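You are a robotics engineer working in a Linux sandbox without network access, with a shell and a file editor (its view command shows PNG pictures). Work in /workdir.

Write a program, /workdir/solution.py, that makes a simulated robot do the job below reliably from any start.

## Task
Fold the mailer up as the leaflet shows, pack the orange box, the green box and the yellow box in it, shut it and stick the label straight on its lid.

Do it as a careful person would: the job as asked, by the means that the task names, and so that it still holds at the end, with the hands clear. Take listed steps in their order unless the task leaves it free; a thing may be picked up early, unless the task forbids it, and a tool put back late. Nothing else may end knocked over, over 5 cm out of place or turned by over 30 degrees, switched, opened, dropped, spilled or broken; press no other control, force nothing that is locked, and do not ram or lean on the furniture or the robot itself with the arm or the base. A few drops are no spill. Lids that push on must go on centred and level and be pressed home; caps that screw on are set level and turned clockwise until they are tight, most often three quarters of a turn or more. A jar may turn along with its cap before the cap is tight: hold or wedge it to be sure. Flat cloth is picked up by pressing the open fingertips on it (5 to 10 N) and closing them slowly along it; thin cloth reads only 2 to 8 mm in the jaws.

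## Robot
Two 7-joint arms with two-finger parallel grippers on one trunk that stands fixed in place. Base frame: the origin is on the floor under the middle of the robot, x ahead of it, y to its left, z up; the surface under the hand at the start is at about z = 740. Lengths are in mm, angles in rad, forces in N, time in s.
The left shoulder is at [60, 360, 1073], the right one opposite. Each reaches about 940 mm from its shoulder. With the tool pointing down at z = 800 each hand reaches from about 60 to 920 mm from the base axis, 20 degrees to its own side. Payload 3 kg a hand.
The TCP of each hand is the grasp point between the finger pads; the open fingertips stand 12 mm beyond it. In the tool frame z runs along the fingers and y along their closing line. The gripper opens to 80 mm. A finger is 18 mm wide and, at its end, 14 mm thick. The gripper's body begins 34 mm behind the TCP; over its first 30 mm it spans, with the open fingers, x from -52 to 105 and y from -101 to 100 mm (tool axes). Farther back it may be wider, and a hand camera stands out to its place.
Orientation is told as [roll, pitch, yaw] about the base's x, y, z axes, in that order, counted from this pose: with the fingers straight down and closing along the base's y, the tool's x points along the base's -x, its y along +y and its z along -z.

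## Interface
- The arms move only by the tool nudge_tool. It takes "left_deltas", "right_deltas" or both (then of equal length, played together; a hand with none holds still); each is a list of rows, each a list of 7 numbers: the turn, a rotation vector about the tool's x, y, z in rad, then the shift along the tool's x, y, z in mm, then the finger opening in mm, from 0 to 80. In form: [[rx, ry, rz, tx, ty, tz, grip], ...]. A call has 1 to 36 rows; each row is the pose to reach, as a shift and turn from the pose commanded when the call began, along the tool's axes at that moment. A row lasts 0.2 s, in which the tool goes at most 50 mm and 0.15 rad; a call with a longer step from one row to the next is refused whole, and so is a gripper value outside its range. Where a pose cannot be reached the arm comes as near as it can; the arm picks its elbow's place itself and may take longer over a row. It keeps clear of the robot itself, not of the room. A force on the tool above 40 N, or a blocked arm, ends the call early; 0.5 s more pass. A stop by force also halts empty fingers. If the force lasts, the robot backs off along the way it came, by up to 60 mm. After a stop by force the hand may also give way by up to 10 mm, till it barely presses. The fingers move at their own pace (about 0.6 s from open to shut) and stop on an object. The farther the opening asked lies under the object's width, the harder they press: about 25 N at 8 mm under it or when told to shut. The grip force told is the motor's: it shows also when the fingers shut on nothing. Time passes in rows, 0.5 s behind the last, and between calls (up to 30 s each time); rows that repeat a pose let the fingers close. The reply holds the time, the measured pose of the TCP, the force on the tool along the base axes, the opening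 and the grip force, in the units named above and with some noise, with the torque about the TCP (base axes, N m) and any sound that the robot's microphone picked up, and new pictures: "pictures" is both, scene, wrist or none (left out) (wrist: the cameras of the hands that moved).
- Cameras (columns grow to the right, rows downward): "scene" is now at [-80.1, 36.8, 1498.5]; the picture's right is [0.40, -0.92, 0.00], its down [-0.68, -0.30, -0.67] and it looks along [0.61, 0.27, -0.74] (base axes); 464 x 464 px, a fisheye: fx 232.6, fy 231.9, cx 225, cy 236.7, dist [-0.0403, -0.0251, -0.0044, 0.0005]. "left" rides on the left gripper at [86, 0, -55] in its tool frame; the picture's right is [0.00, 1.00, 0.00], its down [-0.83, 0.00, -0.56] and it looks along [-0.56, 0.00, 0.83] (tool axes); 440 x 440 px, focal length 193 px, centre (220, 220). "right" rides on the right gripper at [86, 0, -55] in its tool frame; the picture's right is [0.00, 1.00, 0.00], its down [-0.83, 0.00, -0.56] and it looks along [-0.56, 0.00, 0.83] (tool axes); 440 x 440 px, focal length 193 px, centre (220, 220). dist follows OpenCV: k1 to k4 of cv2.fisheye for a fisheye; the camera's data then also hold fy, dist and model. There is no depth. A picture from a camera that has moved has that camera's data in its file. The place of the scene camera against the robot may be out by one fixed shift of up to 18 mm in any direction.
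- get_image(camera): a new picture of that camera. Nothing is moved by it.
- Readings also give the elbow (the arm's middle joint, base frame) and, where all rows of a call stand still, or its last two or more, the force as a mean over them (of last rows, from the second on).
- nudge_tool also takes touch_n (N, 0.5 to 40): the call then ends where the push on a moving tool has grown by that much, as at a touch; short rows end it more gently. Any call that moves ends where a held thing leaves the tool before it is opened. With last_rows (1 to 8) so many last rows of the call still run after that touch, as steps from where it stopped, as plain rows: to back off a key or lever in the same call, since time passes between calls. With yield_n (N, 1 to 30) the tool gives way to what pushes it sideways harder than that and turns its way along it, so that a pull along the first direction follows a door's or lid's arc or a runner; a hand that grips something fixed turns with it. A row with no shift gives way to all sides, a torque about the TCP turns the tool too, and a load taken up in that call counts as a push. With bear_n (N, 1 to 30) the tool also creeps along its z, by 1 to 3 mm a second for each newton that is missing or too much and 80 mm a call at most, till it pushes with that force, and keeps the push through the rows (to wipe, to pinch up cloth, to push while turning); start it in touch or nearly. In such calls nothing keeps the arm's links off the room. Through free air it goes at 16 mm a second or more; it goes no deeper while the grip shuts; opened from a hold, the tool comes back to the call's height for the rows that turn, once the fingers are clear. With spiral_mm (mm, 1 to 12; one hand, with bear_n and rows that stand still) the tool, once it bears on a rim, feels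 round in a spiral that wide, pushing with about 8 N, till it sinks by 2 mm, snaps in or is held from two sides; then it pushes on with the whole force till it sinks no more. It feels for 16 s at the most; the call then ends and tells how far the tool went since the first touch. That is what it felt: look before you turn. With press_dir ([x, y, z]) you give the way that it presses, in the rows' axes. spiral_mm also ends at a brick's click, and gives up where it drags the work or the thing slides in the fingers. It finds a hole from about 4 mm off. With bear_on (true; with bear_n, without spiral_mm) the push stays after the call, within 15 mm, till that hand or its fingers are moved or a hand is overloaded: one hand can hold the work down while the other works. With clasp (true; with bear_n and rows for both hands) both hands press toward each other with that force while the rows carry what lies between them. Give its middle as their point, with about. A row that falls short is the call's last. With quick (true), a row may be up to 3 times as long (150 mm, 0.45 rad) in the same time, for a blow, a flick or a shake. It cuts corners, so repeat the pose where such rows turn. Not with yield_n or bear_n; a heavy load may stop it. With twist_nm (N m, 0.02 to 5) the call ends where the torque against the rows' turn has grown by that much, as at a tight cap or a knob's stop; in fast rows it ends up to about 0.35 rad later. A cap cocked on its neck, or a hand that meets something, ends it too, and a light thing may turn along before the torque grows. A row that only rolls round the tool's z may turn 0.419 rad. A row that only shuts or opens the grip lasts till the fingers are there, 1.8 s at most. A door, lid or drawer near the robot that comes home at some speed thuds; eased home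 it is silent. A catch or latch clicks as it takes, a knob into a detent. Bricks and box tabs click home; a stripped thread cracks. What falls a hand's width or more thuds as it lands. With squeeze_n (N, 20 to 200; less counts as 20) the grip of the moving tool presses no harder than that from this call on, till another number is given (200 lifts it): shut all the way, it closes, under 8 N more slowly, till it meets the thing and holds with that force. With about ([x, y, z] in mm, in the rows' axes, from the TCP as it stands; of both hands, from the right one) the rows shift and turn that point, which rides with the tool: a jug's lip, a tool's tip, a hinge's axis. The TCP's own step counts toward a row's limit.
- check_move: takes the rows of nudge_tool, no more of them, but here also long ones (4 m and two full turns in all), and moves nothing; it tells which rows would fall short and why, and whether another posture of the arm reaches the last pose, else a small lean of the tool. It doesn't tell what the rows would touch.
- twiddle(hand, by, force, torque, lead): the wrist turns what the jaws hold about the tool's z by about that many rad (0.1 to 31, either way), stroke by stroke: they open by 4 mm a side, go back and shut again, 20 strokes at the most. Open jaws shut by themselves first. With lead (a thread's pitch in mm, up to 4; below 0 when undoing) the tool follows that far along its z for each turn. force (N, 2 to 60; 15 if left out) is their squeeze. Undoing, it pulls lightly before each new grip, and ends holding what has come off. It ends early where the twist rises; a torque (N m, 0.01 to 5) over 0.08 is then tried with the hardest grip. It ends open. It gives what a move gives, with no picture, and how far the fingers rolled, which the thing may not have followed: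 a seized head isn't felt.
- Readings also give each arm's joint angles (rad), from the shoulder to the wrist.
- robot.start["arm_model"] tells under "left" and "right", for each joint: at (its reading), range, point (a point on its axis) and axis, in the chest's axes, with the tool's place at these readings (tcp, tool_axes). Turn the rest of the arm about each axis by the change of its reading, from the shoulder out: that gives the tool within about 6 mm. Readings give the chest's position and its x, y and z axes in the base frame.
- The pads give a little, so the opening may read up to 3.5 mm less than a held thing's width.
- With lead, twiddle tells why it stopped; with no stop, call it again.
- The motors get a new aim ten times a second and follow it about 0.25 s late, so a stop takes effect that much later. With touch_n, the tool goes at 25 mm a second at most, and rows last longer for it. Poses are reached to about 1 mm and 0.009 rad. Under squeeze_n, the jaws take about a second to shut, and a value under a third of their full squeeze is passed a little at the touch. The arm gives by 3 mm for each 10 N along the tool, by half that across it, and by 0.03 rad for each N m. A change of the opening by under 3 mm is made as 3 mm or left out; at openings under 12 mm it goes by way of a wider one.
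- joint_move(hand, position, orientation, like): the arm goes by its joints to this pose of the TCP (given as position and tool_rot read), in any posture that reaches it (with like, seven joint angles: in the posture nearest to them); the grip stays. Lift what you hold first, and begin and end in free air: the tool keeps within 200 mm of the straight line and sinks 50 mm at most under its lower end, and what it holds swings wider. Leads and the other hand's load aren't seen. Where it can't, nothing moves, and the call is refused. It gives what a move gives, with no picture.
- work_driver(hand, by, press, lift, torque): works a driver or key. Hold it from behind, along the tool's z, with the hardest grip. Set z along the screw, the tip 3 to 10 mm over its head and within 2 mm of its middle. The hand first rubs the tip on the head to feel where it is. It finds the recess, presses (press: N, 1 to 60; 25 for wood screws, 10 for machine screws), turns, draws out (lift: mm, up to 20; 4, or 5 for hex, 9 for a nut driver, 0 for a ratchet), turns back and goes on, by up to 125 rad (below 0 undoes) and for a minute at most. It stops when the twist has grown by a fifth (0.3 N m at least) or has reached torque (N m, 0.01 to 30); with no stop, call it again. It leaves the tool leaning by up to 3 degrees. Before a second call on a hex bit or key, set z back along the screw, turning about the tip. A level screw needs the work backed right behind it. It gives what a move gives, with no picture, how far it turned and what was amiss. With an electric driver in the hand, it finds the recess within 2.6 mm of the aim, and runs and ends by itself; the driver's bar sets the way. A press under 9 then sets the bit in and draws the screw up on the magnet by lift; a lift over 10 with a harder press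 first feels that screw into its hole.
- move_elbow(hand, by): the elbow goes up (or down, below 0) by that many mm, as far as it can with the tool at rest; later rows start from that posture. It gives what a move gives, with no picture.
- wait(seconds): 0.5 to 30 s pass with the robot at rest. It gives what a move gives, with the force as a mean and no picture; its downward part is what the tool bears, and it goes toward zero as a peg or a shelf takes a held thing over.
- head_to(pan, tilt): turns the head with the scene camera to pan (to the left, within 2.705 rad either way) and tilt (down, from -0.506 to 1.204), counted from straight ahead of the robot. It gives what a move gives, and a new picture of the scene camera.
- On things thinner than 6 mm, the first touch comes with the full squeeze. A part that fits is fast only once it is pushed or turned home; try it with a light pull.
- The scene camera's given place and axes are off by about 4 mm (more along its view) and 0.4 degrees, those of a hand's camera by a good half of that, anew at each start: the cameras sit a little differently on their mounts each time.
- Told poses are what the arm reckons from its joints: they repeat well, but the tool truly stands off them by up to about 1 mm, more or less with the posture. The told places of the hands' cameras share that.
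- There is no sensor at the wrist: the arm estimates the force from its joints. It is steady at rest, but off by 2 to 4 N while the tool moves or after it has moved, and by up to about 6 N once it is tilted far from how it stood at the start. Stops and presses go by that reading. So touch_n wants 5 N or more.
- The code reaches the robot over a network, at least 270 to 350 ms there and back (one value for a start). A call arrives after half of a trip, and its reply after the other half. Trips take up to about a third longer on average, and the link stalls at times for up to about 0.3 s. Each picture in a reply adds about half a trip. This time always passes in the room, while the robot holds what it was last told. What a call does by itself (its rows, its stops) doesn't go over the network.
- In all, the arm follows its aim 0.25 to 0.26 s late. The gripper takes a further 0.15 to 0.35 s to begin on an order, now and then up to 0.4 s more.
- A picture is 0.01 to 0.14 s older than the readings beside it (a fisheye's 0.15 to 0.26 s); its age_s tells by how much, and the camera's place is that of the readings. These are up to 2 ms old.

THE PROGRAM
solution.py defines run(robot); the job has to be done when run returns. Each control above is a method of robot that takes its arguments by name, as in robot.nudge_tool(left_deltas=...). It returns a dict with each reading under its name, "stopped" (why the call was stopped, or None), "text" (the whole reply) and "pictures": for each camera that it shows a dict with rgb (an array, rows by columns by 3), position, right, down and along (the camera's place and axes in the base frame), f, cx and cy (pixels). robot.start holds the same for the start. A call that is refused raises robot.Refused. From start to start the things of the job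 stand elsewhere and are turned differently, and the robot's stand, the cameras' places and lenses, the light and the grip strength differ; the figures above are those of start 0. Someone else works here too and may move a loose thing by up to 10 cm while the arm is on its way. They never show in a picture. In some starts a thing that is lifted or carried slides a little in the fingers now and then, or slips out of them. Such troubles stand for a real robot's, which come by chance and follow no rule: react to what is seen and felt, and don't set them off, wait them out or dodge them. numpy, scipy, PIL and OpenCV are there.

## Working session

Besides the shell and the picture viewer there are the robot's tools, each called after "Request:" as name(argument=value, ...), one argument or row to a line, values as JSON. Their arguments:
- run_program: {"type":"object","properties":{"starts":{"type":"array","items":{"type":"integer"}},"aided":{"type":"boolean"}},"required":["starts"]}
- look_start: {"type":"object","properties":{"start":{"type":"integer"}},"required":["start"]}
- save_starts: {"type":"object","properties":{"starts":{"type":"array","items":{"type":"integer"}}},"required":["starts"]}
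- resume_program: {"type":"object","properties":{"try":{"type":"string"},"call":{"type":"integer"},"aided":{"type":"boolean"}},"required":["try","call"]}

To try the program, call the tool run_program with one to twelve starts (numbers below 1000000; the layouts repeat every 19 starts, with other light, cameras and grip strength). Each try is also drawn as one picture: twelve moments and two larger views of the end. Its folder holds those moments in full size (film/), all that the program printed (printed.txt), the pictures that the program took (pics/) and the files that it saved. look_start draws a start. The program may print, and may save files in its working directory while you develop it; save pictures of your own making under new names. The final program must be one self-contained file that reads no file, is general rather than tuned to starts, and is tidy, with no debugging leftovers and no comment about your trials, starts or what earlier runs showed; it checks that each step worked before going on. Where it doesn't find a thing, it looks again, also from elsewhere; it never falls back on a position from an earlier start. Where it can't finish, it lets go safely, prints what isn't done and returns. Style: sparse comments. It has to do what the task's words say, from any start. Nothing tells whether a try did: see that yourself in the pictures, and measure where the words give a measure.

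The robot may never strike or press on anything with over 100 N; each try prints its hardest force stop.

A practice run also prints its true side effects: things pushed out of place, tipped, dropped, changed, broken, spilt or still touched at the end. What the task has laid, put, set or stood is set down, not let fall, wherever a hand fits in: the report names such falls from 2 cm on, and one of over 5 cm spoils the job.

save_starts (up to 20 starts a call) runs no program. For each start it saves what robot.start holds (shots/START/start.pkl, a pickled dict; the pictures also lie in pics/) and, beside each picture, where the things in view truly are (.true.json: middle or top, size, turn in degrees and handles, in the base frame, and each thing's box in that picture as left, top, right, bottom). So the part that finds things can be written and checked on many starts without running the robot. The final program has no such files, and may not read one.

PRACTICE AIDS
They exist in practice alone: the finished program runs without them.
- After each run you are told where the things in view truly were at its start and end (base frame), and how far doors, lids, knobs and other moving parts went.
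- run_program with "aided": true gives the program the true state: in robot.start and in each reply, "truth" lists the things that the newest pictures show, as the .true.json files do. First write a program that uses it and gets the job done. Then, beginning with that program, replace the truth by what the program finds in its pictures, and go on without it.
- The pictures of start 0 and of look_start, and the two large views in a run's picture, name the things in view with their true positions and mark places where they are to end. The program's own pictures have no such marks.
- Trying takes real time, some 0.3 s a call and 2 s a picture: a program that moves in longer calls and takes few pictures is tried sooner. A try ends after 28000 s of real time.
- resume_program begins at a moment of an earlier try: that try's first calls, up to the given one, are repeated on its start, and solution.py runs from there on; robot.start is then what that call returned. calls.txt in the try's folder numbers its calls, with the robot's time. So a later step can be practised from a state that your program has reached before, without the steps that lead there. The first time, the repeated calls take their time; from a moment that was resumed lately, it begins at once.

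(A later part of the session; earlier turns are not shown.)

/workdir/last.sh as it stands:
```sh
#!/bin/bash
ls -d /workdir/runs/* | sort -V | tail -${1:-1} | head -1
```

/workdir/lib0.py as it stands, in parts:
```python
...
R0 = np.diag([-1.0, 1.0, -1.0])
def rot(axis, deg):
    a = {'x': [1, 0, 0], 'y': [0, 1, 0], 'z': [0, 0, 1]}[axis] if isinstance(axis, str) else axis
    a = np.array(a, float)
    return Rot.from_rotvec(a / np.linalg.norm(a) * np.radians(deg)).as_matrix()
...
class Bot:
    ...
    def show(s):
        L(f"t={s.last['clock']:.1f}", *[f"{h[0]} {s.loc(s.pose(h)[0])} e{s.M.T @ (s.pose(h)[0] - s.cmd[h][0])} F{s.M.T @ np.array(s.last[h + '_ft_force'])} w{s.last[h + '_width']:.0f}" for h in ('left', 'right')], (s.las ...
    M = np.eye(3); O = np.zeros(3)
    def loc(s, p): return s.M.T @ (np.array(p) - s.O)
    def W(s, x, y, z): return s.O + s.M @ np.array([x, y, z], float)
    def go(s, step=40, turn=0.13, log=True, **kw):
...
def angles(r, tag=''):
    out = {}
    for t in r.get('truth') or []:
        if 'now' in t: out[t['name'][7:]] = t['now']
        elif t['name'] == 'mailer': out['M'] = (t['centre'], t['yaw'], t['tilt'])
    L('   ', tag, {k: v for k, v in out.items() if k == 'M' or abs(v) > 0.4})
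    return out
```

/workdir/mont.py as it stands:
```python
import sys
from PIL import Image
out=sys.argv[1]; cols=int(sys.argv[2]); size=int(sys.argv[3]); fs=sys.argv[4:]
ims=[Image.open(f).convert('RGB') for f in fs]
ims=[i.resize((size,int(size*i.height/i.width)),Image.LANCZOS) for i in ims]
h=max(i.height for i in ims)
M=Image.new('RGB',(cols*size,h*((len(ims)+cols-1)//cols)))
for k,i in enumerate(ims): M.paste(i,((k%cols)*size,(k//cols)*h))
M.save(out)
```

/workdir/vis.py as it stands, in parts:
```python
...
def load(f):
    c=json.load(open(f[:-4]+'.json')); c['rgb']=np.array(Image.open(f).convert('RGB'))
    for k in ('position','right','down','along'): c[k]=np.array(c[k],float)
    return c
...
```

```bash
cd /workdir; cat $(./last.sh)/log.txt; python3 mont.py v/a.png 5 360 $(ls $(./last.sh)/pics/*left.png | tail -13| head -10)
```

```text
t=3.3 l [ -0.  275.1 120.1] e[-0.   0.1  0.1] F[ 0.  -1.7  0.9] w0 r [ -0.2 -59.4 119.4] e[-0.2  0.6 -0.6] F[-1.3  0.7  0. ] w0  
t=4.8 l [  0.7 275.   22.4] e[ 0.7 -0.   0.4] F[ 3.2 -0.6  2.5] w0 r [ -0.  -59.7  24.1] e[-0.   0.3  0.1] F[ 0.1 -0.5  0.1] w0  
t=7.1 l [ -0.3 262.1  13. ] e[-0.3  0.1  0.7] F[0.4 1.2 1.8] w0 r [  1.1 -59.7  15.5] e[1.1 0.3 7.5] F[-3.2 -3.6 16.7] w0  
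t=8.8 l [ -0.2 258.   12.7] e[-0.2  0.   0.4] F[0.7 1.2 1.5] w0 r [  1.1 -59.7  15.5] e[1.1 0.3 7.5] F[-3.2 -3.2 16.5] w0  
     {'M': ([523.0, 65.0, 741.0], -95.0, 0)}
t=10.5 l [ -0.4 257.9  12.9] e[-0.4  1.9  0.6] F[0.5 6.4 1.3] w0 r [  1.1 -59.6  15.5] e[1.1 0.4 7.5] F[-3.  -3.6 16.6] w0  
     {'M': ([523.0, 65.0, 741.0], -95.0, 0)}
t=12.3 l [ -0.3 257.9  12.6] e[-0.3  3.9  0.3] F[-0.7  8.6  2.7] w0 r [  1.1 -59.7  15.5] e[1.1 0.3 7.5] F[-3.  -3.7 16.5] w0  
     {'M': ([523.0, 65.0, 741.0], -95.0, 0)}
t=14.1 l [  0.1 257.   12.8] e[0.1 5.  0.5] F[ 0.3 12.8  1.4] w0 r [  1.4 -60.4  15.5] e[ 1.4 -0.4  7.5] F[-2.9 -5.1 16.9] w0  
     {'M': ([524.0, 64.0, 741.0], -95.0, 0)}
t=16.0 l [ -0.1 256.3  19.9] e[-0.1  5.   0.1] F[ 2.4 12.   0.9] w0 r [  1.5 -60.8  15.5] e[ 1.5 -0.8  7.5] F[-2.  -6.2 17.2] w0  
    3 {'M': ([524.0, 63.0, 741.0], -95.0, 0), 'left inner wall': 2.9, 'left wall top': 2.8}
t=18.0 l [ -0.3 254.8  28. ] e[-0.3  4.1  0.6] F[ 1.7 11.3  1.3] w0 r [  1.6 -60.9  15.5] e[ 1.6 -0.9  7.5] F[-1.9 -6.3 17.1] w0  
    6 {'M': ([524.0, 63.0, 741.0], -95.0, 0), 'left inner wall': 6.2, 'left wall top': 5.8}
t=20.2 l [ -0.3 252.5  37.8] e[-0.3  3.2  0.5] F[1.4 9.3 1. ] w0 r [  1.6 -60.9  15.5] e[ 1.6 -0.9  7.5] F[-1.8 -6.2 17.1] w0  
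    10 {'M': ([524.0, 63.0, 741.0], -95.0, 0), 'left inner wall': 10.0, 'left wall top': 9.7}
t=23.0 l [ -0.1 244.2  61.8] e[-0.1  1.4  0.2] F[0.2 4.3 1.3] w0 r [  1.6 -60.9  15.5] e[ 1.6 -0.9  7.5] F[-1.7 -6.  17.1] w0  
    20 {'M': ([524.0, 63.0, 741.0], -95.0, 0), 'left inner wall': 13.5, 'left wall top': 13.8, 'left outer wall': 5.7}
t=25.9 l [  0.1 232.5  84.5] e[0.1 0.3 0.2] F[ 1.8  0.6 -0.9] w0 r [  1.7 -60.8  15.5] e[ 1.7 -0.8  7.5] F[-1.7 -5.5 17. ] w0  
    30 {'M': ([524.0, 64.0, 741.0], -95.0, 0), 'left inner wall': -1.2, 'left wall top': -1.2, 'left outer wall': 1.2}
t=28.8 l [  0.2 217.6 104.6] e[ 0.2 -0.2 -0.3] F[1.8 1.7 0. ] w0 r [  1.7 -60.7  15.5] e[ 1.7 -0.7  7.5] F[-1.5 -5.2 16.8] w0  
    40 {'M': ([524.0, 64.0, 741.0], -95.0, 0), 'left inner wall': -1.2, 'left wall top': -1.2, 'left outer wall': 1.2}
t=31.7 l [ -0.6 200.6 122.5] e[-0.6  0.6 -0.1] F[2.8 2.6 0.6] w0 r [  1.8 -60.6  15.5] e[ 1.8 -0.6  7.5] F[-1.3 -4.9 16.8] w0  
    50 {'M': ([524.0, 64.0, 741.0], -95.0, 0), 'left inner wall': -1.2, 'left wall top': -1.2, 'left outer wall': 1.2}
t=34.6 l [ -0.2 179.5 137.1] e[-0.2 -0.   0.1] F[2.2 1.6 1.1] w0 r [  1.8 -60.5  15.5] e[ 1.8 -0.5  7.5] F[-1.2 -4.8 16.8] w0  
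    60 {'M': ([524.0, 64.0, 741.0], -95.0, 0), 'left wall top': -1.2, 'left inner wall': -1.2, 'left outer wall': 1.2}
t=37.5 l [  0.5 329.8 199.2] e[ 0.5 -0.2 -0.8] F[ 0.9 -0.  -1. ] w0 r [  1.8 -60.5  15.5] e[ 1.8 -0.5  7.5] F[-0.5 -4.5 16.2] w0  
    rel {'M': ([524.0, 64.0, 741.0], -95.0, 0), 'left outer wall': 1.2}
    later {'M': ([524.0, 64.0, 741.0], -95.0, 0), 'left outer wall': 1.1}
```

```bash
cd /workdir; cat > exp.py <<'E'
def run(robot):
    b = Bot(robot)
    b.M=M=rot('z',-4.7); b.O=np.array([523,64.5,740.]); W=b.W
    RL=M@R0; RR=M@rot('x',20)@rot('z',178)@R0
    # drag is not needed: edge overhangs, finger can be a bit low
    b.go(left=[(W(-160,70,160),RL,0)],right=[(W(35,-250,200),M@rot('z',178)@R0,0)])
    b.go(right=[(W(35,-70,40),RR,0)])
    b.go(right=[(W(35,-70,12),RR,0)]*3,left=[(W(-155,70,12.3),RL,0)]*3,step=10)
    def edge(th,Ln=73-4):
        a=np.radians(th)
        return W(-61.5-9-Ln*np.cos(a)-1.5*np.sin(a),70,12.3+Ln*np.sin(a))
    b.go(left=[(edge(0),RL)]*2,step=4)
    for th in (10,20,30,40,50,60):
        r=b.go(left=[(edge(th-5),RL)]+[(edge(th),RL)]*3, step=4,pictures='wrist'); angles(r,th)
    r=b.go(left=[(b.cmd['left'][0]+M@[-60,0,0],RL)]*3,step=6,pictures='wrist'); angles(r,'rel')
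    RT=M@rot('y',-60)@R0
    def tip(th,rad=55):
        a=np.radians(th); n=np.array([-np.sin(a),0,-np.cos(a)])
        c=np.array([-61.5-rad*np.cos(a),70,1.5+rad*np.sin(a)])+1.5*n
        loc=max(([sx*9,0,12] for sx in (-1,1)),key=lambda q:-(M.T@RT@q)@n)
        return W(*c)-RT@loc
    b.go(left=[(W(-190,70,30),RT)])
    for th in (70,80,90,100,110,120,130):
        r=b.go(left=[(tip(t),RT) for t in range(30,th+1,5)]+[(None,None)]*3,pictures='wrist'); angles(r,th)
        r=b.go(left=[(tip(t),RT) for t in range(th,29,-10)]+[(None,None)]*3,pictures='wrist'); angles(r,'rel')
    robot.wait(seconds=30)
    angles(robot.get_image(camera='left'),'later')
    robot.wait(seconds=30)
    angles(robot.get_image(camera='left'),'later')
E
cat lib0.py exp.py > solution.py
```

```text
(no output)
```

Request:
run_program(
  starts=[0],
  aided=true,
)

```text
start 0: the program ran to its end; ended at 119 s after 30 calls; force stops 0; side effects: sk box is still touched; sk box front is still touched; picture: runs/007_start0/film.png
truly, at the start (base frame, mm): mailer middle [523.0, 65.0, 741.0], turned -95.0 degrees; orange box middle [584.0, -273.0, 756.0], turned -84.0 degrees; mailer inside top [527.0, 64.0, 743.0], turned -95.0 degrees; green box middle [668.0, -269.0, 756.0], turned -91.0 degrees; yellow box middle [752.0, -264.0, 756.0], turned -85.0 degrees; label middle [661.0, 444.0, 815.0], turned -91.0 degrees; mailer left back ear middle [629.0, 179.0, 741.0], turned to 0.0 degrees (shut 90.0, open 0.0); mailer left outer wall middle [534.0, 199.0, 741.0], turned to 0.0 degrees (shut 90.0, open 0.0); mailer left wall top middle [537.0, 239.0, 741.0], turned to 0.0 degrees (shut 90.0, open 0.0); mailer left inner wall middle [540.0, 278.0, 741.0],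 turned to 0.0 degrees (shut 90.0, open 0.0); mailer left lid wing middle [726.0, 163.0, 741.0], turned to 0.0 degrees (shut 90.0, open 0.0); mailer right inner wall middle [506.0, -149.0, 741.0], turned to 0.0 degrees (shut 90.0, open 0.0); mailer back wall middle [621.0, 57.0, 741.0], turned to -0.0 degrees (shut 90.0, open 0.0); service kit board middle [669.0, -268.0, 744.0], turned -87.0 degrees; mailer left front ear middle [437.0, 195.0, 741.0], turned to -0.0 degrees (shut 90.0, open 0.0); mailer right wall top middle [509.0, -110.0, 741.0], turned to 0.0 degrees (shut 90.0, open 0.0)
truly, at the end (base frame, mm): mailer middle [530.0, 65.0, 741.0], turned -97.0 degrees; orange box middle [584.0, -273.0, 756.0], turned -84.0 degrees; mailer inside top [534.0, 65.0, 743.0], turned -97.0 degrees; green box middle [668.0, -269.0, 756.0], turned -91.0 degrees; yellow box middle [752.0, -264.0, 756.0], turned -85.0 degrees; label middle [661.0, 444.0, 815.0], turned -91.0 degrees; mailer right outer wall middle [513.0, -69.0, 741.0], turned to 0.0 degrees (shut 90.0, open 0.0); mailer right back ear middle [610.0, -69.0, 742.0], turned to 0.0 degrees (shut 90.0, open 0.0); mailer left front ear middle [450.0, 199.0, 742.0], turned to -0.0 degrees (shut 90.0, open 0.0); mailer back wall middle [627.0, 53.0, 741.0], turned to 0.0 degrees (shut 90.0, open 0.0); mailer left outer wall middle [547.0, 199.0, 742.0], turned to -0.0 degrees (shut 90.0, open 0.0); mailer front wall middle [433.0, 78.0, 743.0], turned to 1.6 degrees (shut 90.0, open 0.0); mailer right wall top middle [508.0, -108.0, 742.0], turned to -0.0 degrees (shut 90.0, open 0.0); mailer left wall top middle [552.0, 239.0, 742.0], turned to -0.0 degrees (shut 90.0, open 0.0); mailer right front ear middle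 [419.0, -44.0, 742.0], turned to -0.0 degrees (shut 90.0, open 0.0); mailer right inner wall middle [503.0, -147.0, 742.0], turned to -0.0 degrees (shut 90.0, open 0.0)
truly, parts that move: mailer left back ear turns from 90 (shut) to 0 (open) degrees: 0 at the start, 0 to 0 on the way, 0 at the end; mailer left outer wall turns from 90 (shut) to 0 (open) degrees: 0 at the start, 0 to 0 on the way, -0 at the end; mailer left wall top turns from 90 (shut) to 0 (open) degrees: 0 at the start, 0 to 0 on the way, -0 at the end; mailer left inner wall turns from 90 (shut) to 0 (open) degrees: 0 at the start, 0 to 0 on the way, 0 at the end; mailer left lid wing turns from 90 (shut) to 0 (open) degrees: 0 at the start, 0 to 0 on the way, 0 at the end; mailer right inner wall turns from 90 (shut) to 0 (open) degrees: 0 at the start, 0 to 0 on the way, -0 at the end; mailer back wall turns from 90 (shut) to 0 (open) degrees: -0 at the start, -0 to -0 on the way, 0 at the end; mailer left front ear turns from 90 (shut) to 0 (open) degrees: -0 at the start, -0 to -0 on the way, -0 at the end
```

```bash
cd /workdir; cat $(./last.sh)/log.txt | cut -c1-200
```

```text
t=5.6 l [-160.1   70.2  159.8] e[-0.1  0.2 -0.2] F[2.3 0.1 0.8] w0 r [  35.1 -250.4  200.2] e[ 0.1 -0.4  0.2] F[ 0.4  0.2 -1.3] w0  
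t=8.0 l [-160.1   70.1  160.1] e[-0.1  0.1  0.1] F[0.9 0.1 1.4] w0 r [ 34.8 -69.7  40.2] e[-0.2  0.3  0.2] F[0.7 0.1 1.7] w0  
t=12.3 l [-155.8   70.5   12.1] e[-0.8  0.5 -0.2] F[1.2 0.3 1.8] w0 r [ 35.6 -69.2  18. ] e[0.6 0.8 6. ] F[-1.2  0.3 11.9] w0  
t=14.3 l [-140.8   70.2   12.2] e[-1.3  0.2 -0.1] F[-1.5  1.1  1. ] w0 r [ 36.3 -69.4  18.2] e[1.3 0.6 6.2] F[-0.6 -0.1 11.5] w0  
t=16.4 l [-138.9   69.8   23.8] e[-0.2 -0.2 -0.5] F[ 1.2  1.7 -1.2] w0 r [ 36.6 -69.3  18.2] e[1.6 0.7 6.2] F[ 0.   0.  11.3] w0  
    10 {'M': ([526.0, 65.0, 741.0], -96.0, 0), 'front wall': 0.8}
t=18.8 l [-135.9   70.2   35.8] e[-0.1  0.2 -0.1] F[ 1.4  2.4 -1.6] w0 r [ 36.6 -69.3  18.2] e[1.6 0.7 6.2] F[ 0.   0.  11.3] w0  
    20 {'M': ([526.0, 65.0, 741.0], -96.0, 0), 'front wall': 0.7}
t=21.1 l [-130.9   69.7   46.9] e[ 0.2 -0.3  0.1] F[ 1.1 -0.  -1.2] w0 r [ 36.6 -69.3  18.2] e[1.6 0.7 6.2] F[-0.   0.1 11.3] w0  
    30 {'M': ([526.0, 65.0, 741.0], -96.0, 0), 'front wall': 0.7}
t=23.4 l [-124.6   70.3   57. ] e[-0.3  0.3  0.3] F[ 0.9  0.8 -1. ] w0 r [ 36.6 -69.2  18.2] e[1.6 0.8 6.2] F[ 0.1  0.2 11.3] w0  
    40 {'M': ([526.0, 65.0, 741.0], -96.0, 0), 'front wall': 0.7}
t=25.8 l [-115.8   70.2   65.3] e[0.2 0.2 0.1] F[ 0.6  2.1 -1. ] w0 r [ 36.6 -69.2  18.2] e[1.6 0.8 6.2] F[-0.   0.2 11.4] w0  
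    50 {'M': ([526.0, 65.0, 741.0], -96.0, 0), 'front wall': 0.7}
t=28.1 l [-106.5   70.2   71.7] e[-0.2  0.2 -0.4] F[1.2 1.7 0.6] w0 r [ 36.6 -69.2  18.2] e[1.6 0.8 6.2] F[-0.   0.2 11.3] w0  
    60 {'M': ([526.0, 65.0, 741.0], -96.0, 0), 'front wall': 0.7}
t=31.7 l [-166.5   70.2   72.3] e[-0.2  0.2  0.2] F[3.3 2.1 1.2] w0 r [ 36.7 -69.2  18.2] e[1.7 0.8 6.2] F[ 0.1  0.2 11.3] w0  
    rel {'M': ([526.0, 65.0, 741.0], -96.0, 0), 'front wall': 0.7}
t=36.3 l [-185.3   69.4   38. ] e[0. 0. 0.] F[ 1.8  0.5 -0.2] w0 r [ 36.7 -69.2  18.2] e[1.7 0.8 6.2] F[ 0.1  0.2 11.3] w0  
t=37.5 l [-180.1   69.6   37.6] e[0. 0. 0.] F[ 1.9  0.8 -0.4] w0 r [ 36.7 -69.2  18.2] e[1.7 0.8 6.2] F[-0.1  0.2 11.4] w0  
    70 {'M': ([526.0, 65.0, 741.0], -96.0, 0), 'front wall': 0.7}
t=39.0 l [-151.5   68.3   44.3] e[0. 0. 0.] F[-0.4  0.4 -0.5] w0 r [ 36.7 -69.2  18.2] e[1.7 0.8 6.2] F[-0.   0.2 11.3] w0  
    rel {'M': ([526.0, 65.0, 741.0], -96.0, 0), 'front wall': 0.7}
t=40.3 l [-149.1   67.7   43.8] e[0. 0. 0.] F[-0.7  0.2 -0.5] w0 r [ 36.7 -69.2  18.2] e[1.7 0.8 6.2] F[-0.2  0.1 11.4] w0  
    80 {'M': ([526.0, 65.0, 741.0], -96.0, 0), 'front wall': 0.7}
t=41.5 l [-127.1   67.3   48.5] e[0. 0. 0.] F[ 0.4  0.2 -2.3] w0 r [ 36.7 -69.2  18.3] e[1.7 0.8 6.3] F[-0.2  0.8 11. ] w0  
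    rel {'M': ([526.0, 65.0, 741.0], -96.0, 0), 'front wall': 0.7}
t=42.9 l [-127.4   67.4   48.4] e[0. 0. 0.] F[ 0.3  0.6 -2.2] w0 r [ 36.7 -69.2  18.2] e[1.7 0.8 6.2] F[-0.   0.4 11.2] w0  
    90 {'M': ([526.0, 65.0, 741.0], -96.0, 0), 'front wall': 0.7}
t=44.2 l [-110.    67.3   52.1] e[0. 0. 0.] F[-0.8  0.2  1.1] w0 r [ 36.7 -69.2  18.2] e[1.7 0.8 6.2] F[ 0.3 -0.9 11.1] w0  
    rel {'M': ([526.0, 65.0, 741.0], -96.0, 0), 'front wall': 0.7}
t=45.5 l [-110.4   67.7   51. ] e[0. 0. 0.] F[-1.   0.3  1.1] w0 r [ 36.7 -69.2  18.2] e[1.7 0.8 6.2] F[-0.   0.1 11.2] w0  
    100 {'M': ([526.0, 65.0, 741.0], -96.0, 0), 'front wall': 0.7}
t=47.1 l [-89.3  68.   54.4] e[0. 0. 0.] F[-0.4  0.3 -0.4] w0 r [ 36.7 -69.2  18.3] e[1.7 0.8 6.3] F[ 0.4  0.2 10.8] w0  
    rel {'M': ([526.0, 65.0, 741.0], -96.0, 0), 'front wall': 0.7}
t=48.5 l [-92.6  67.2  52.5] e[0. 0. 0.] F[-0.7  0.1 -0.1] w0 r [ 36.7 -69.2  18.3] e[1.7 0.8 6.3] F[ 0.  -0.3 11.1] w0  
    110 {'M': ([526.0, 65.0, 741.0], -96.0, 0), 'front wall': 0.7}
t=49.8 l [-80.5  67.7  53.6] e[0. 0. 0.] F[0.1 0.3 0.5] w0 r [ 36.7 -69.2  18.2] e[1.7 0.8 6.2] F[ 0.4  0.3 11. ] w0  
    rel {'M': ([526.0, 65.0, 741.0], -96.0, 0), 'front wall': 0.7}
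t=51.1 l [-84.4  67.1  52.9] e[0. 0. 0.] F[1.2 0.3 0.7] w0 r [ 36.7 -69.2  18.2] e[1.7 0.8 6.2] F[ 0.2  0.5 11.1] w0  
    120 {'M': ([526.0, 65.0, 741.0], -96.0, 0), 'front wall': 0.7}
t=52.3 l [-71.8  67.2  52.7] e[0. 0. 0.] F[-1.5  0.5  0.6] w0 r [ 36.7 -69.2  18.3] e[1.7 0.8 6.3] F[ 0.2  0.  11.1] w0  
    rel {'M': ([526.0, 65.0, 741.0], -96.0, 0), 'front wall': 0.7}
t=53.6 l [-79.9  66.8  50. ] e[0. 0. 0.] F[0.4 1.4 0.4] w0 r [ 36.8 -69.2  18.3] e[1.8 0.8 6.3] F[ 0.1  0.3 11.1] w0  
    130 {'M': ([526.0, 65.0, 741.0], -96.0, 0), 'front wall': 0.7}
t=55.4 l [-34.3  69.1  59.5] e[0. 0. 0.] F[-4.7  2.2  0.1] w0 r [ 37.9 -69.7  18.2] e[2.9 0.3 6.2] F[ 2.5 -0.1  9.7] w0  
    rel {'M': ([529.0, 65.0, 741.0], -97.0, 0), 'front wall': 1.6}
    later {'M': ([530.0, 65.0, 741.0], -97.0, 0), 'front wall': 1.6}
    later {'M': ([530.0, 65.0, 741.0], -97.0, 0), 'front wall': 1.6}
```

```bash
cd /workdir; cat > kin.py <<'E'
"""offline model: arms, hands, mailer"""
import numpy as np, pickle, cv2
from scipy.spatial.transform import Rotation as Rot
from scipy.spatial import ConvexHull
from lib0 import rot, R0
np.set_printoptions(precision=2, suppress=True, linewidth=200)
AM = pickle.load(open('/workdir/shots/0/start.pkl','rb'))['arm_model']
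CH = np.array([0,0,1073.])
def rv(a,t):
    K=np.array([[0,-a[2],a[1]],[a[2],0,-a[0]],[-a[1],a[0],0]]); return np.eye(3)+np.sin(t)*K+(1-np.cos(t))*K@K
class Arm:
    def __init__(s,h):
        m=AM[h]; s.h=h; s.at=np.array(m['at']); s.rng=np.array(m['range']); s.pt=np.array(m['point'])+CH
        s.ax=np.array(m['axis']); s.ax/=np.linalg.norm(s.ax,axis=1)[:,None]; s.tcp=np.array(m['tcp'])+CH; s.R=np.array(m['tool_axes']).T
    def fk(s,q):
        R=np.eye(3); t=np.zeros(3); P=[];A=[]
        for i in range(7):
            P.append(R@s.pt[i]+t); A.append(R@s.ax[i])
            Q=rv(s.ax[i],q[i]-s.at[i]); t=t+R@(s.pt[i]-Q@s.pt[i]); R=R@Q
        return R@s.tcp+t,R@s.R,np.array(P),np.array(A)
    def ik(s,p,R,q=None,it=60):
        q=(s.at if q is None else q).copy(); mid=s.rng.mean(1); half=(s.rng[:,1]-s.rng[:,0])/2
        for k in range(it):
            p1,R1,P,A=s.fk(q)
            e=np.r_[(p-p1)/300,Rot.from_matrix(R@R1.T).as_rotvec()]
            J=np.vstack([np.cross(A,p1-P).T/300,A.T])
            u=(q-mid)/half; g=-u**7*0.3-0.01*u
            if k>it-12: g*=0
            Jp=J.T@np.linalg.inv(J@J.T+1e-4*np.eye(6))
            dq=Jp@e+(np.eye(7)-Jp@J)@g
            dq*=min(1,0.3/(np.abs(dq).max()+1e-9))
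            q=np.clip(q+dq,s.rng[:,0],s.rng[:,1])
        p1,R1,P,A=s.fk(q)
        err=np.linalg.norm(p-p1)+300*np.linalg.norm(Rot.from_matrix(R@R1.T).as_rotvec())
        return q,err,np.minimum(q-s.rng[:,0],s.rng[:,1]-q)
    def follow(s,p,R,q=None,n=8):
        q=s.at if q is None else q
        p0,Ra,_,_=s.fk(q); r=Rot.from_matrix(Ra.T@R).as_rotvec()
        n=max(1,int(max(np.linalg.norm(r)/0.3,np.linalg.norm(p-p0)/100)))
        for k in range(1,n+1): q,err,mg=s.ik(p0+(p-p0)*k/n,Ra@Rot.from_rotvec(r*k/n).as_matrix(),q,it=60 if k==n else 20)
        return q,err,mg
ARM={h:Arm(h) for h in ('left','right')}
class Cvx:
    def __init__(s,name,V,col=(200,200,200)):
        s.name=name; s.V=np.array(V,float); s.col=col; s._h=None
    def moved(s,p,R):
        c=Cvx(s.name,s.V@R.T+p,s.col); c._h=s.faces(); return c
    def faces(s):
        if s._h is None: s._h=ConvexHull(s.V).simplices
        return s._h
def gjk(A,B):
    """signed-ish distance between convex point sets (negative: rough depth)"""
    v=A.mean(0)-B.mean(0); S=[]
    for _ in range(40):
        w=A[np.argmin(A@v)]-B[np.argmax(B@v)]
        if S and v@v-v@w<1e-4*np.linalg.norm(v)+1e-9: return np.linalg.norm(v)
        S.append(w); v,S=closest(S)
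        if v@v<1e-8: break
    else: return np.linalg.norm(v)
    D=(A[:,None]-B[None]).reshape(-1,3)
    return ConvexHull(D).equations[:,3].max()
def closest(S):
    import itertools
    best=None; n=len(S)
    for k in range(n):
        for c in itertools.combinations(range(n-1),k):
            T=np.array([S[i] for i in c]+[S[-1]])
            if k==0: v=T[0]
            else:
                E=T[:-1]-T[-1]; G=E@E.T
                if abs(np.linalg.det(G))<1e-9: continue
                l=np.linalg.solve(G,-E@T[-1])
                if l.min()<0 or l.sum()>1: continue
                v=T[-1]+l@E
            if best is None or v@v<best[0]@best[0]-1e-12: best=(v,list(T))
    return best
def box(x,y,z): return [[a,b,c] for a in x for b in y for c in z]
def cyl(a,b,r,n=10):
    a=np.array(a,float);b=np.array(b,float); d=(b-a)/np.linalg.norm(b-a); u=np.cross(d,[0.3,0.5,0.81]); u/=np.linalg.norm(u); v=np.cross(d,u)
    return [c+r*(np.cos(t)*u+np.sin(t)*v) for c in (a,b) for t in np.arange(n)*2*np.pi/n]
def hand_parts(h,w):
    m=1 if h=='right' else -1; P=[]
    for s in (1,-1):
        P.append(Cvx('fing'+'+-'[s<0],box((-9,9),(s*w/2,s*(w/2+14)),(12,))+box((-10.5,10.5),(s*w/2,s*(w/2+26)),(-26,-36)),(60,60,60)))
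    P.append(Cvx('body',box((-19,19),(-96,96),(-34,))+box((-22,22),(-102,102),(-45,))+box((-27,27),(-102,102),(-100,))+box((-32,32),(-45,45),(-90,-105))))
    P.append(Cvx('block',box((-53,-25),(-17,17),(-44,-82)),(30,30,30)))
    P.append(Cvx('cam',np.array(box((-13,13),(-13,13),(-13,13)))@rot('y',-34).T+[91,0,-63],(30,30,30)))
    P.append(Cvx('stalk',cyl((30,0,-92),(91,0,-63),5,6),(30,30,30)))
    P.append(Cvx('l7',cyl((0,0,-100),(0,0,-155),46)))
    P.append(Cvx('grip7',box((-30,30),(-92,92),(-108,-145))))
    P.append(Cvx('l6',cyl((0,0,-155),(0,0,-290),50)))
    return P
def arm_parts(h,p,R,w,q=None):
    P=[c.moved(p,R) for c in hand_parts(h,w)]
    if q is not None:
        _,_,J,A=ARM[h].fk(q); sg=1 if h=='right' else -1
        P.append(Cvx('wrist',cyl(J[5]-50*A[5],J[5]+50*A[5],52)+cyl(p-207*R[:,2]-45*A[5],p-207*R[:,2]+45*A[5],45)))
        fa=A[4]*sg; e=J[5]-384*fa
        P.append(Cvx('fore',cyl(e,J[5]-230*fa,62)))
        P.append(Cvx('fore2',cyl(J[5]-230*fa,J[5]-229*fa,60)+cyl(J[5]+sg*50*A[5],J[5]+sg*130*A[5],48)))
        P.append(Cvx('elbow',cyl(J[3]-100*A[3],J[3]+100*A[3],62)))
        P.append(Cvx('upper',cyl(J[1],J[2],65)))
    for c in P:
        if c.col==(200,200,200): c.col=(230,190,170) if h=='left' else (170,200,235)
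    return P
def sym(P): return P+[(x,-y) for x,y in P[::-1]]
def mir(P): return [(x,-y) for x,y in P]
def mx(P): return [(-x,y) for x,y in P]
EAR=[(63.5,95),(132,95),(130,126),(117,151),(66,151),(63.5,148)]
WING=[(138,87.5),(143,105),(155,123),(170,137),(187,150),(224,150),(246,87.5)]
PAN={'base':(None,None,None,sym([(-61.5,98.5),(61.5,98.5)])),
 'F':('base',(-61.5,0),(0,1),sym([(-134.5,95),(-61.5,95)])),
 'B':('base',(61.5,0),(0,-1),sym([(61.5,95),(134.5,95)])),
 'lid':('B',(134.5,0),(0,-1),sym([(134.5,87.5),(254,87.5)])),
 'tuck':('lid',(254,0),(0,-1),sym([(254,81.5),(302,81.5),(315,76),(320,64)]))}
for n,s in (('l',1),('r',-1)):
    f=(lambda P:P) if s>0 else mir
    PAN[n+'FE']=('F',(0,95*s),(s,0),f(mx(EAR))); PAN[n+'BE']=('B',(0,95*s),(s,0),f(EAR))
    PAN[n+'O']=('base',(0,98.5*s),(s,0),f([(-62.3,98.5),(62.3,98.5),(62.3,171.4),(-62.3,171.4)]))
    PAN[n+'T']=(n+'O',(0,171.4*s),(s,0),f([(-58.5,171.4),(58.5,171.4),(58.5,178.2),(-58.5,178.2)]))
    PAN[n+'I']=(n+'T',(0,178.2*s),(s,0),f([(-58.3,178.2),(58.3,178.2),(55,248),(-55,248)]))
    PAN[n+'W']=('lid',(0,87.5*s),(s,0),f(WING))
def frames(ang):
    T={}
    for n,(par,pv,ax,poly) in PAN.items():
        if par is None: T[n]=(np.zeros(3),np.eye(3)); continue
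        t,R=T[par]; Q=rot([*ax,0],ang.get(n,0)); c=np.array([*pv,1.5])
        T[n]=(t+R@(c-Q@c),R@Q)
    return T
def mailer_parts(ang,O=np.zeros(3),M=np.eye(3)):
    T=frames(ang)
    return [Cvx(n,[[x,y,z] for x,y in PAN[n][3] for z in (0,3)],(170,130,80)).moved(O+M@T[n][0],M@T[n][1]) for n in PAN]
def near(A,B,lim=10,skip=()):
    out=[]
    for a in A:
        la,ha=a.V.min(0),a.V.max(0)
        for b in B:
            if (a.name,b.name) in skip: continue
            if np.linalg.norm(np.maximum(0,np.maximum(la-b.V.max(0),b.V.min(0)-ha)))>lim: continue
            d=gjk(a.V,b.V)
            if d<lim: out.append((round(d,1),a.name,b.name))
    return sorted(out)
def render(parts,centre,az,el,scale=1.0,size=(500,500),text=''):
    d=-np.array([np.cos(np.radians(el))*np.cos(np.radians(az)),np.cos(np.radians(el))*np.sin(np.radians(az)),np.sin(np.radians(el))])
    r=np.array([-np.sin(np.radians(az)),np.cos(np.radians(az)),0]); dn=np.cross(d,r)
    W,H=size; im=np.full((H,W,3),255,np.uint8); Z=np.full((H,W),1e9); I=np.full((H,W),-1)
    for k,c in enumerate(parts):
        U=(c.V-centre)@np.array([r,dn,d]).T*scale+[W/2,H/2,0]
        for f in c.faces():
            T=U[f]; n=np.cross(T[1]-T[0],T[2]-T[0])
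            if abs(n[2])<1e-6: continue
            x0,y0=np.maximum(np.floor(T[:,:2].min(0)),0).astype(int); x1,y1=np.minimum(np.ceil(T[:,:2].max(0))+1,[W,H]).astype(int)
            if x1<=x0 or y1<=y0: continue
            m=np.zeros((y1-y0,x1-x0),np.uint8); cv2.fillConvexPoly(m,np.round((T[:,:2]-[x0,y0])*16).astype(np.int32),1,shift=4)
            yy,xx=np.nonzero(m); yy+=y0; xx+=x0
            z=np.clip(T[0,2]-(n[0]*(xx-T[0,0])+n[1]*(yy-T[0,1]))/n[2],T[:,2].min(),T[:,2].max()); ok=z<Z[yy,xx]; yy,xx=yy[ok],xx[ok]
            n/=np.linalg.norm(n); n*=-np.sign(n[2]); Z[yy,xx]=z[ok]; I[yy,xx]=k; im[yy,xx]=np.array(c.col)*(0.7+0.3*n@[-0.4,-0.6,-0.7])
    im[1:][I[1:]!=I[:-1]]=0; im[:,1:][I[:,1:]!=I[:,:-1]]=0
    cv2.putText(im,text,(4,14),0,0.5,(200,0,0),1)
    return im
E
python3 - <<'E'
from kin import *
from PIL import Image
import time
t=time.time()
for h in ('left',):
  for x in (300,400,500):
    for name,R in [('fwd%d'%a,rot('y',-a)@R0) for a in (30,45,60,75,90)]+[('back%d'%a,rot('y',a)@R0) for a in (45,70)]+[('in%d'%a,rot('x',-a)@rot('z',-90)@R0) for a in (45,70,90)]:
        q,e,m=ARM[h].follow(np.array([x,30,790.]),R); print(x,name,q,round(e,1),m.min().round(2))
print(time.time()-t)
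P=mailer_parts({'F':90,'B':90,'lFE':90,'lBE':90,'rFE':90,'rBE':90,'lO':90,'lT':90,'lI':90},np.array([500,0,740.]))
for h in ARM:
    p,R,_,_=ARM[h].fk(ARM[h].at); P+=arm_parts(h,p,R,80,ARM[h].at)
Image.fromarray(np.hstack([render(P,np.array([400,0,1000]),az,el,0.6,(700,600)) for az,el in ((180,40),(0,20))])).save('v/a.png')
E
```

```text
300 fwd30 [-0.6   1.59  1.31  2.71 -2.26  1.75  2.08] 6.8 0.0
300 fwd45 [-0.55  1.71  1.2   2.76 -2.63  2.03  2.08] 2.2 0.0
300 fwd60 [-0.42  1.69  1.08  2.76 -2.86  2.21  2.08] 30.0 0.0
300 fwd75 [-0.21  1.58  0.99  2.71 -2.86  2.39  2.08] 111.1 0.0
300 fwd90 [ 0.    1.51  0.88  2.63 -2.86  2.58  2.08] 166.7 0.0
300 back45 [0.44 0.5  0.3  2.27 0.42 1.05 0.41] 0.0 0.77
300 back70 [0.39 0.75 0.26 1.99 0.47 1.5  0.37] 0.0 0.98
300 in45 [ 0.82  0.28  0.02  2.65  2.23  0.64 -2.9 ] 0.0 0.39
300 in70 [ 0.66  0.43 -0.05  2.71  2.18  1.23 -3.12] 0.0 0.33
300 in90 [ 0.67  0.68 -0.17  2.64  2.09  1.75 -3.24] 0.0 0.39
400 fwd30 [-0.6   1.28  1.29  2.51 -2.13  1.38  2.03] 0.0 0.04
400 fwd45 [-0.6   1.48  1.25  2.6  -2.5   1.69  2.06] 0.0 0.02
400 fwd60 [-0.54  1.54  1.14  2.63 -2.83  1.91  2.08] 0.9 0.0
400 fwd75 [-0.37  1.43  1.02  2.61 -2.86  2.08  2.08] 92.5 0.0
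400 fwd90 [-0.16  1.36  0.88  2.56 -2.86  2.28  2.08] 168.9 0.0
400 back45 [0.4  0.64 0.23 1.97 0.31 1.22 0.42] 0.0 1.06
400 back70 [0.36 0.92 0.21 1.63 0.39 1.71 0.4 ] 0.0 0.81
400 in45 [ 0.42  0.4   0.25  2.44  1.91  0.55 -2.77] 0.0 0.59
400 in70 [ 0.38  0.51  0.08  2.48  1.97  1.12 -3.  ] 0.0 0.56
400 in90 [ 0.34  0.71  0.01  2.41  1.92  1.56 -3.12] 0.0 0.53
500 fwd30 [ 1.44  0.69 -0.72  2.4  -0.16 -0.16  1.08] 0.0 0.42
500 fwd45 [-0.61  1.4   1.24  2.38 -2.47  1.45  1.95] 0.0 0.13
500 fwd60 [-0.55  1.39  1.16  2.43 -2.74  1.61  2.07] 0.0 0.0
500 fwd75 [-0.44  1.36  1.04  2.43 -2.86  1.8   2.08] 74.1 0.0
500 fwd90 [-0.26  1.27  0.89  2.41 -2.86  2.    2.08] 167.1 0.0
500 back45 [0.37 0.84 0.18 1.58 0.24 1.43 0.42] 0.0 0.89
500 back70 [0.36 1.2  0.15 1.06 0.37 2.   0.45] 0.0 0.53
500 in45 [ 0.01  0.6   0.55  2.22  1.49  0.4  -2.55] 0.0 0.82
500 in70 [ 0.1   0.65  0.28  2.21  1.74  0.99 -2.86] 0.0 0.79
500 in90 [ 0.08  0.81  0.2   2.14  1.76  1.39 -2.97] 0.0 0.68
1.96732497215271
```

View /workdir/v/a.png

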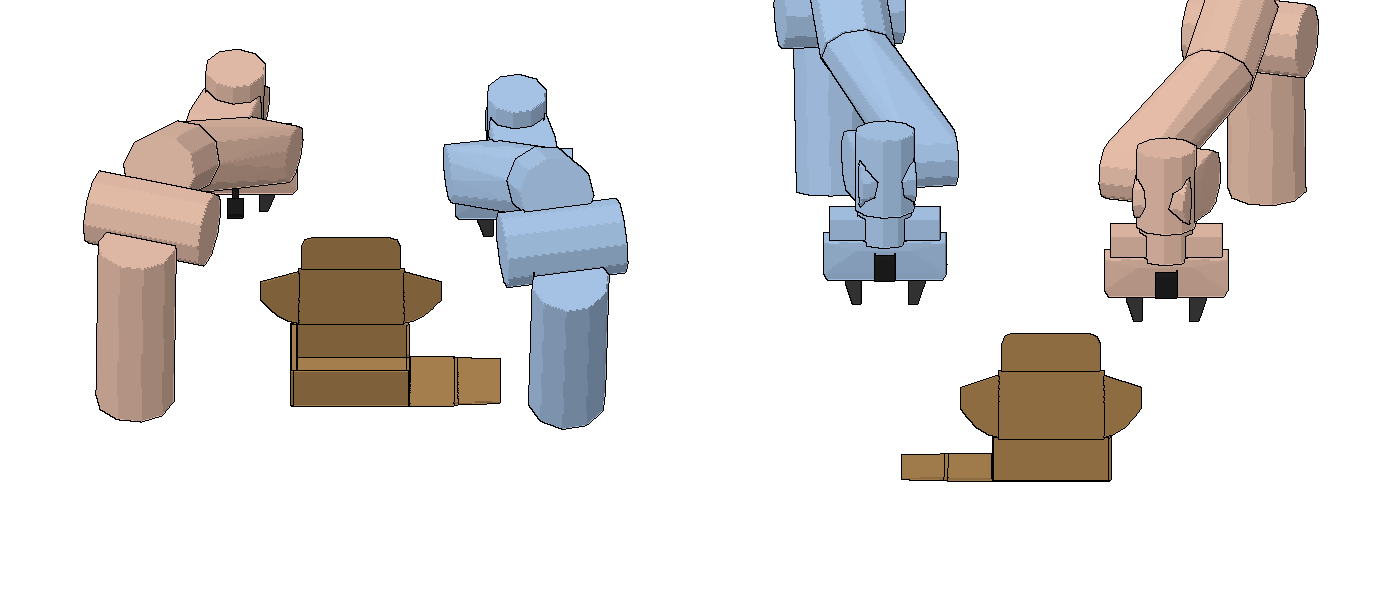

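```bash
cd /workdir; cat > exp.py <<'E'
def run(robot):
    b = Bot(robot)
    b.M=M=rot('z',-4.7); b.O=np.array([523,64.5,740.]); W=b.W
    RL=M@rot('z',-90)@R0; RR=M@rot('x',35)@rot('z',90)@R0
    X=-92
    b.go(left=[(W(X,175,160),RL,0)],right=[(W(X,-100,160),RR,0)])
    b.go(right=[(W(X,0,40),RR,0)],left=[(W(X,175,30),RL,0)])
    b.go(right=[(W(X,0,10),RR,0)]*3,left=[(W(X,175,12.3),RL,0)]*3,step=10)
    def edge(th,Ln=56-3):
        a=np.radians(th)
        return W(X,95+9+Ln*np.cos(a)+1.5*np.sin(a),12.3+Ln*np.sin(a))
    b.go(left=[(edge(0),RL)]*2,step=4)
    for th in (20,40,60):
        r=b.go(left=[(edge(th-15),RL),(edge(th-10),RL),(edge(th-5),RL)]+[(edge(th),RL)]*3, step=4,pictures='wrist'); angles(r,th)
    r=b.go(left=[(b.cmd['left'][0]+M@[0,60,0],RL)]*3,step=6,pictures='wrist'); angles(r,'rel')
    RT=M@rot('x',-55)@rot('z',-90)@R0
    def tip(th,rad=45):
        a=np.radians(th); n=np.array([0,np.sin(a),-np.cos(a)])
        c=np.array([X,95+rad*np.cos(a),1.5+rad*np.sin(a)])+1.5*n
        loc=max(([sx*9,0,12] for sx in (-1,1)),key=lambda q:-(M.T@RT@q)@n)
        return W(*c)-RT@loc
    b.go(left=[(W(X,190,30),RT)])
    for th in (70,80,90,100,110,120,130):
        r=b.go(left=[(tip(t),RT) for t in range(30,th+1,5)]+[(None,None)]*3,pictures='wrist'); angles(r,th)
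        r=b.go(left=[(tip(t),RT) for t in range(th,29,-10)]+[(None,None)]*3,pictures='wrist'); angles(r,'rel')
    robot.wait(seconds=30)
    angles(robot.get_image(camera='left'),'later')
    robot.wait(seconds=30)
    angles(robot.get_image(camera='left'),'later')
E
python3 - <<'E'
s=open('lib0.py').read()
s=s.replace("[l for l in s.last['text'].split('\\n') if 'sound' in l or 'hear' in l or 'click' in l] or '')","[l[:200] for l in s.last['text'].split('\\n') if not l.startswith(('clock','left_','right_','chest','head','left joints','right joints','stopped','truth'))] or '')")
open('lib0.py','w').write(s)
E
cat lib0.py exp.py > solution.py
```

```text
(no output)
```

Request:
run_program(
  starts=[0],
  aided=true,
)

```text
start 0: the program ran to its end; ended at 108 s after 27 calls; force stops 16, the hardest at 67 N; side effects: sk box front is still touched; picture: runs/008_start0/film.png
truly, at the start (base frame, mm): mailer middle [523.0, 65.0, 741.0], turned -95.0 degrees; orange box middle [584.0, -273.0, 756.0], turned -84.0 degrees; mailer inside top [527.0, 64.0, 743.0], turned -95.0 degrees; green box middle [668.0, -269.0, 756.0], turned -91.0 degrees; yellow box middle [752.0, -264.0, 756.0], turned -85.0 degrees; label middle [661.0, 444.0, 815.0], turned -91.0 degrees; mailer left back ear middle [629.0, 179.0, 741.0], turned to 0.0 degrees (shut 90.0, open 0.0); mailer left outer wall middle [534.0, 199.0, 741.0], turned to 0.0 degrees (shut 90.0, open 0.0); mailer left wall top middle [537.0, 239.0, 741.0], turned to 0.0 degrees (shut 90.0, open 0.0); mailer left inner wall middle [540.0, 278.0, 741.0], turned to 0.0 degrees (shut 90.0, open 0.0); mailer left lid wing middle [726.0, 163.0, 741.0], turned to 0.0 degrees (shut 90.0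, open 0.0); mailer right inner wall middle [506.0, -149.0, 741.0], turned to 0.0 degrees (shut 90.0, open 0.0); mailer back wall middle [621.0, 57.0, 741.0], turned to -0.0 degrees (shut 90.0, open 0.0); service kit board middle [669.0, -268.0, 744.0], turned -87.0 degrees; mailer left front ear middle [437.0, 195.0, 741.0], turned to -0.0 degrees (shut 90.0, open 0.0); mailer right wall top middle [509.0, -110.0, 741.0], turned to 0.0 degrees (shut 90.0, open 0.0)
truly, at the end (base frame, mm): mailer middle [529.0, 68.0, 741.0], turned -95.0 degrees; orange box middle [584.0, -273.0, 756.0], turned -84.0 degrees; mailer inside top [533.0, 68.0, 743.0], turned -95.0 degrees; green box middle [668.0, -269.0, 756.0], turned -91.0 degrees; yellow box middle [752.0, -264.0, 756.0], turned -85.0 degrees; label middle [661.0, 444.0, 815.0], turned -91.0 degrees; mailer front wall middle [432.0, 77.0, 741.0], turned to 0.0 degrees (shut 90.0, open 0.0); mailer left front ear middle [444.0, 199.0, 742.0], turned to 0.0 degrees (shut 90.0, open 0.0); mailer left outer wall middle [542.0, 203.0, 741.0], turned to -0.0 degrees (shut 90.0, open 0.0); mailer right front ear middle [421.0, -45.0, 742.0], turned to 0.0 degrees (shut 90.0, open 0.0); mailer left inner wall middle [549.0, 281.0, 741.0], turned to 0.0 degrees (shut 90.0, open 0.0); mailer right outer wall middle [516.0, -66.0, 742.0], turned to 0.0 degrees (shut 90.0, open 0.0); mailer back wall middle [627.0, 59.0, 741.0], turned to -0.0 degrees (shut 90.0, open 0.0); mailer left back ear middle [637.0, 181.0, 742.0], turned to 0.0 degrees (shut 90.0, open 0.0); mailer right back ear middle [614.0, -63.0, 741.0], turned to 0.0 degrees (shut 90.0, open 0.0); mailer right inner wall middle [509.0, -145.0, 742.0], turned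 to -0.0 degrees (shut 90.0, open 0.0)
truly, parts that move: mailer left back ear turns from 90 (shut) to 0 (open) degrees: 0 at the start, 0 to 0 on the way, 0 at the end; mailer left outer wall turns from 90 (shut) to 0 (open) degrees: 0 at the start, 0 to 0 on the way, -0 at the end; mailer left wall top turns from 90 (shut) to 0 (open) degrees: 0 at the start, 0 to 0 on the way, -0 at the end; mailer left inner wall turns from 90 (shut) to 0 (open) degrees: 0 at the start, 0 to 0 on the way, 0 at the end; mailer left lid wing turns from 90 (shut) to 0 (open) degrees: 0 at the start, 0 to 0 on the way, 0 at the end; mailer right inner wall turns from 90 (shut) to 0 (open) degrees: 0 at the start, 0 to 0 on the way, -0 at the end; mailer back wall turns from 90 (shut) to 0 (open) degrees: -0 at the start, -0 to -0 on the way, -0 at the end; mailer left front ear turns from 90 (shut) to 0 (open) degrees: -0 at the start, -0 to -0 on the way, 0 at the end
```

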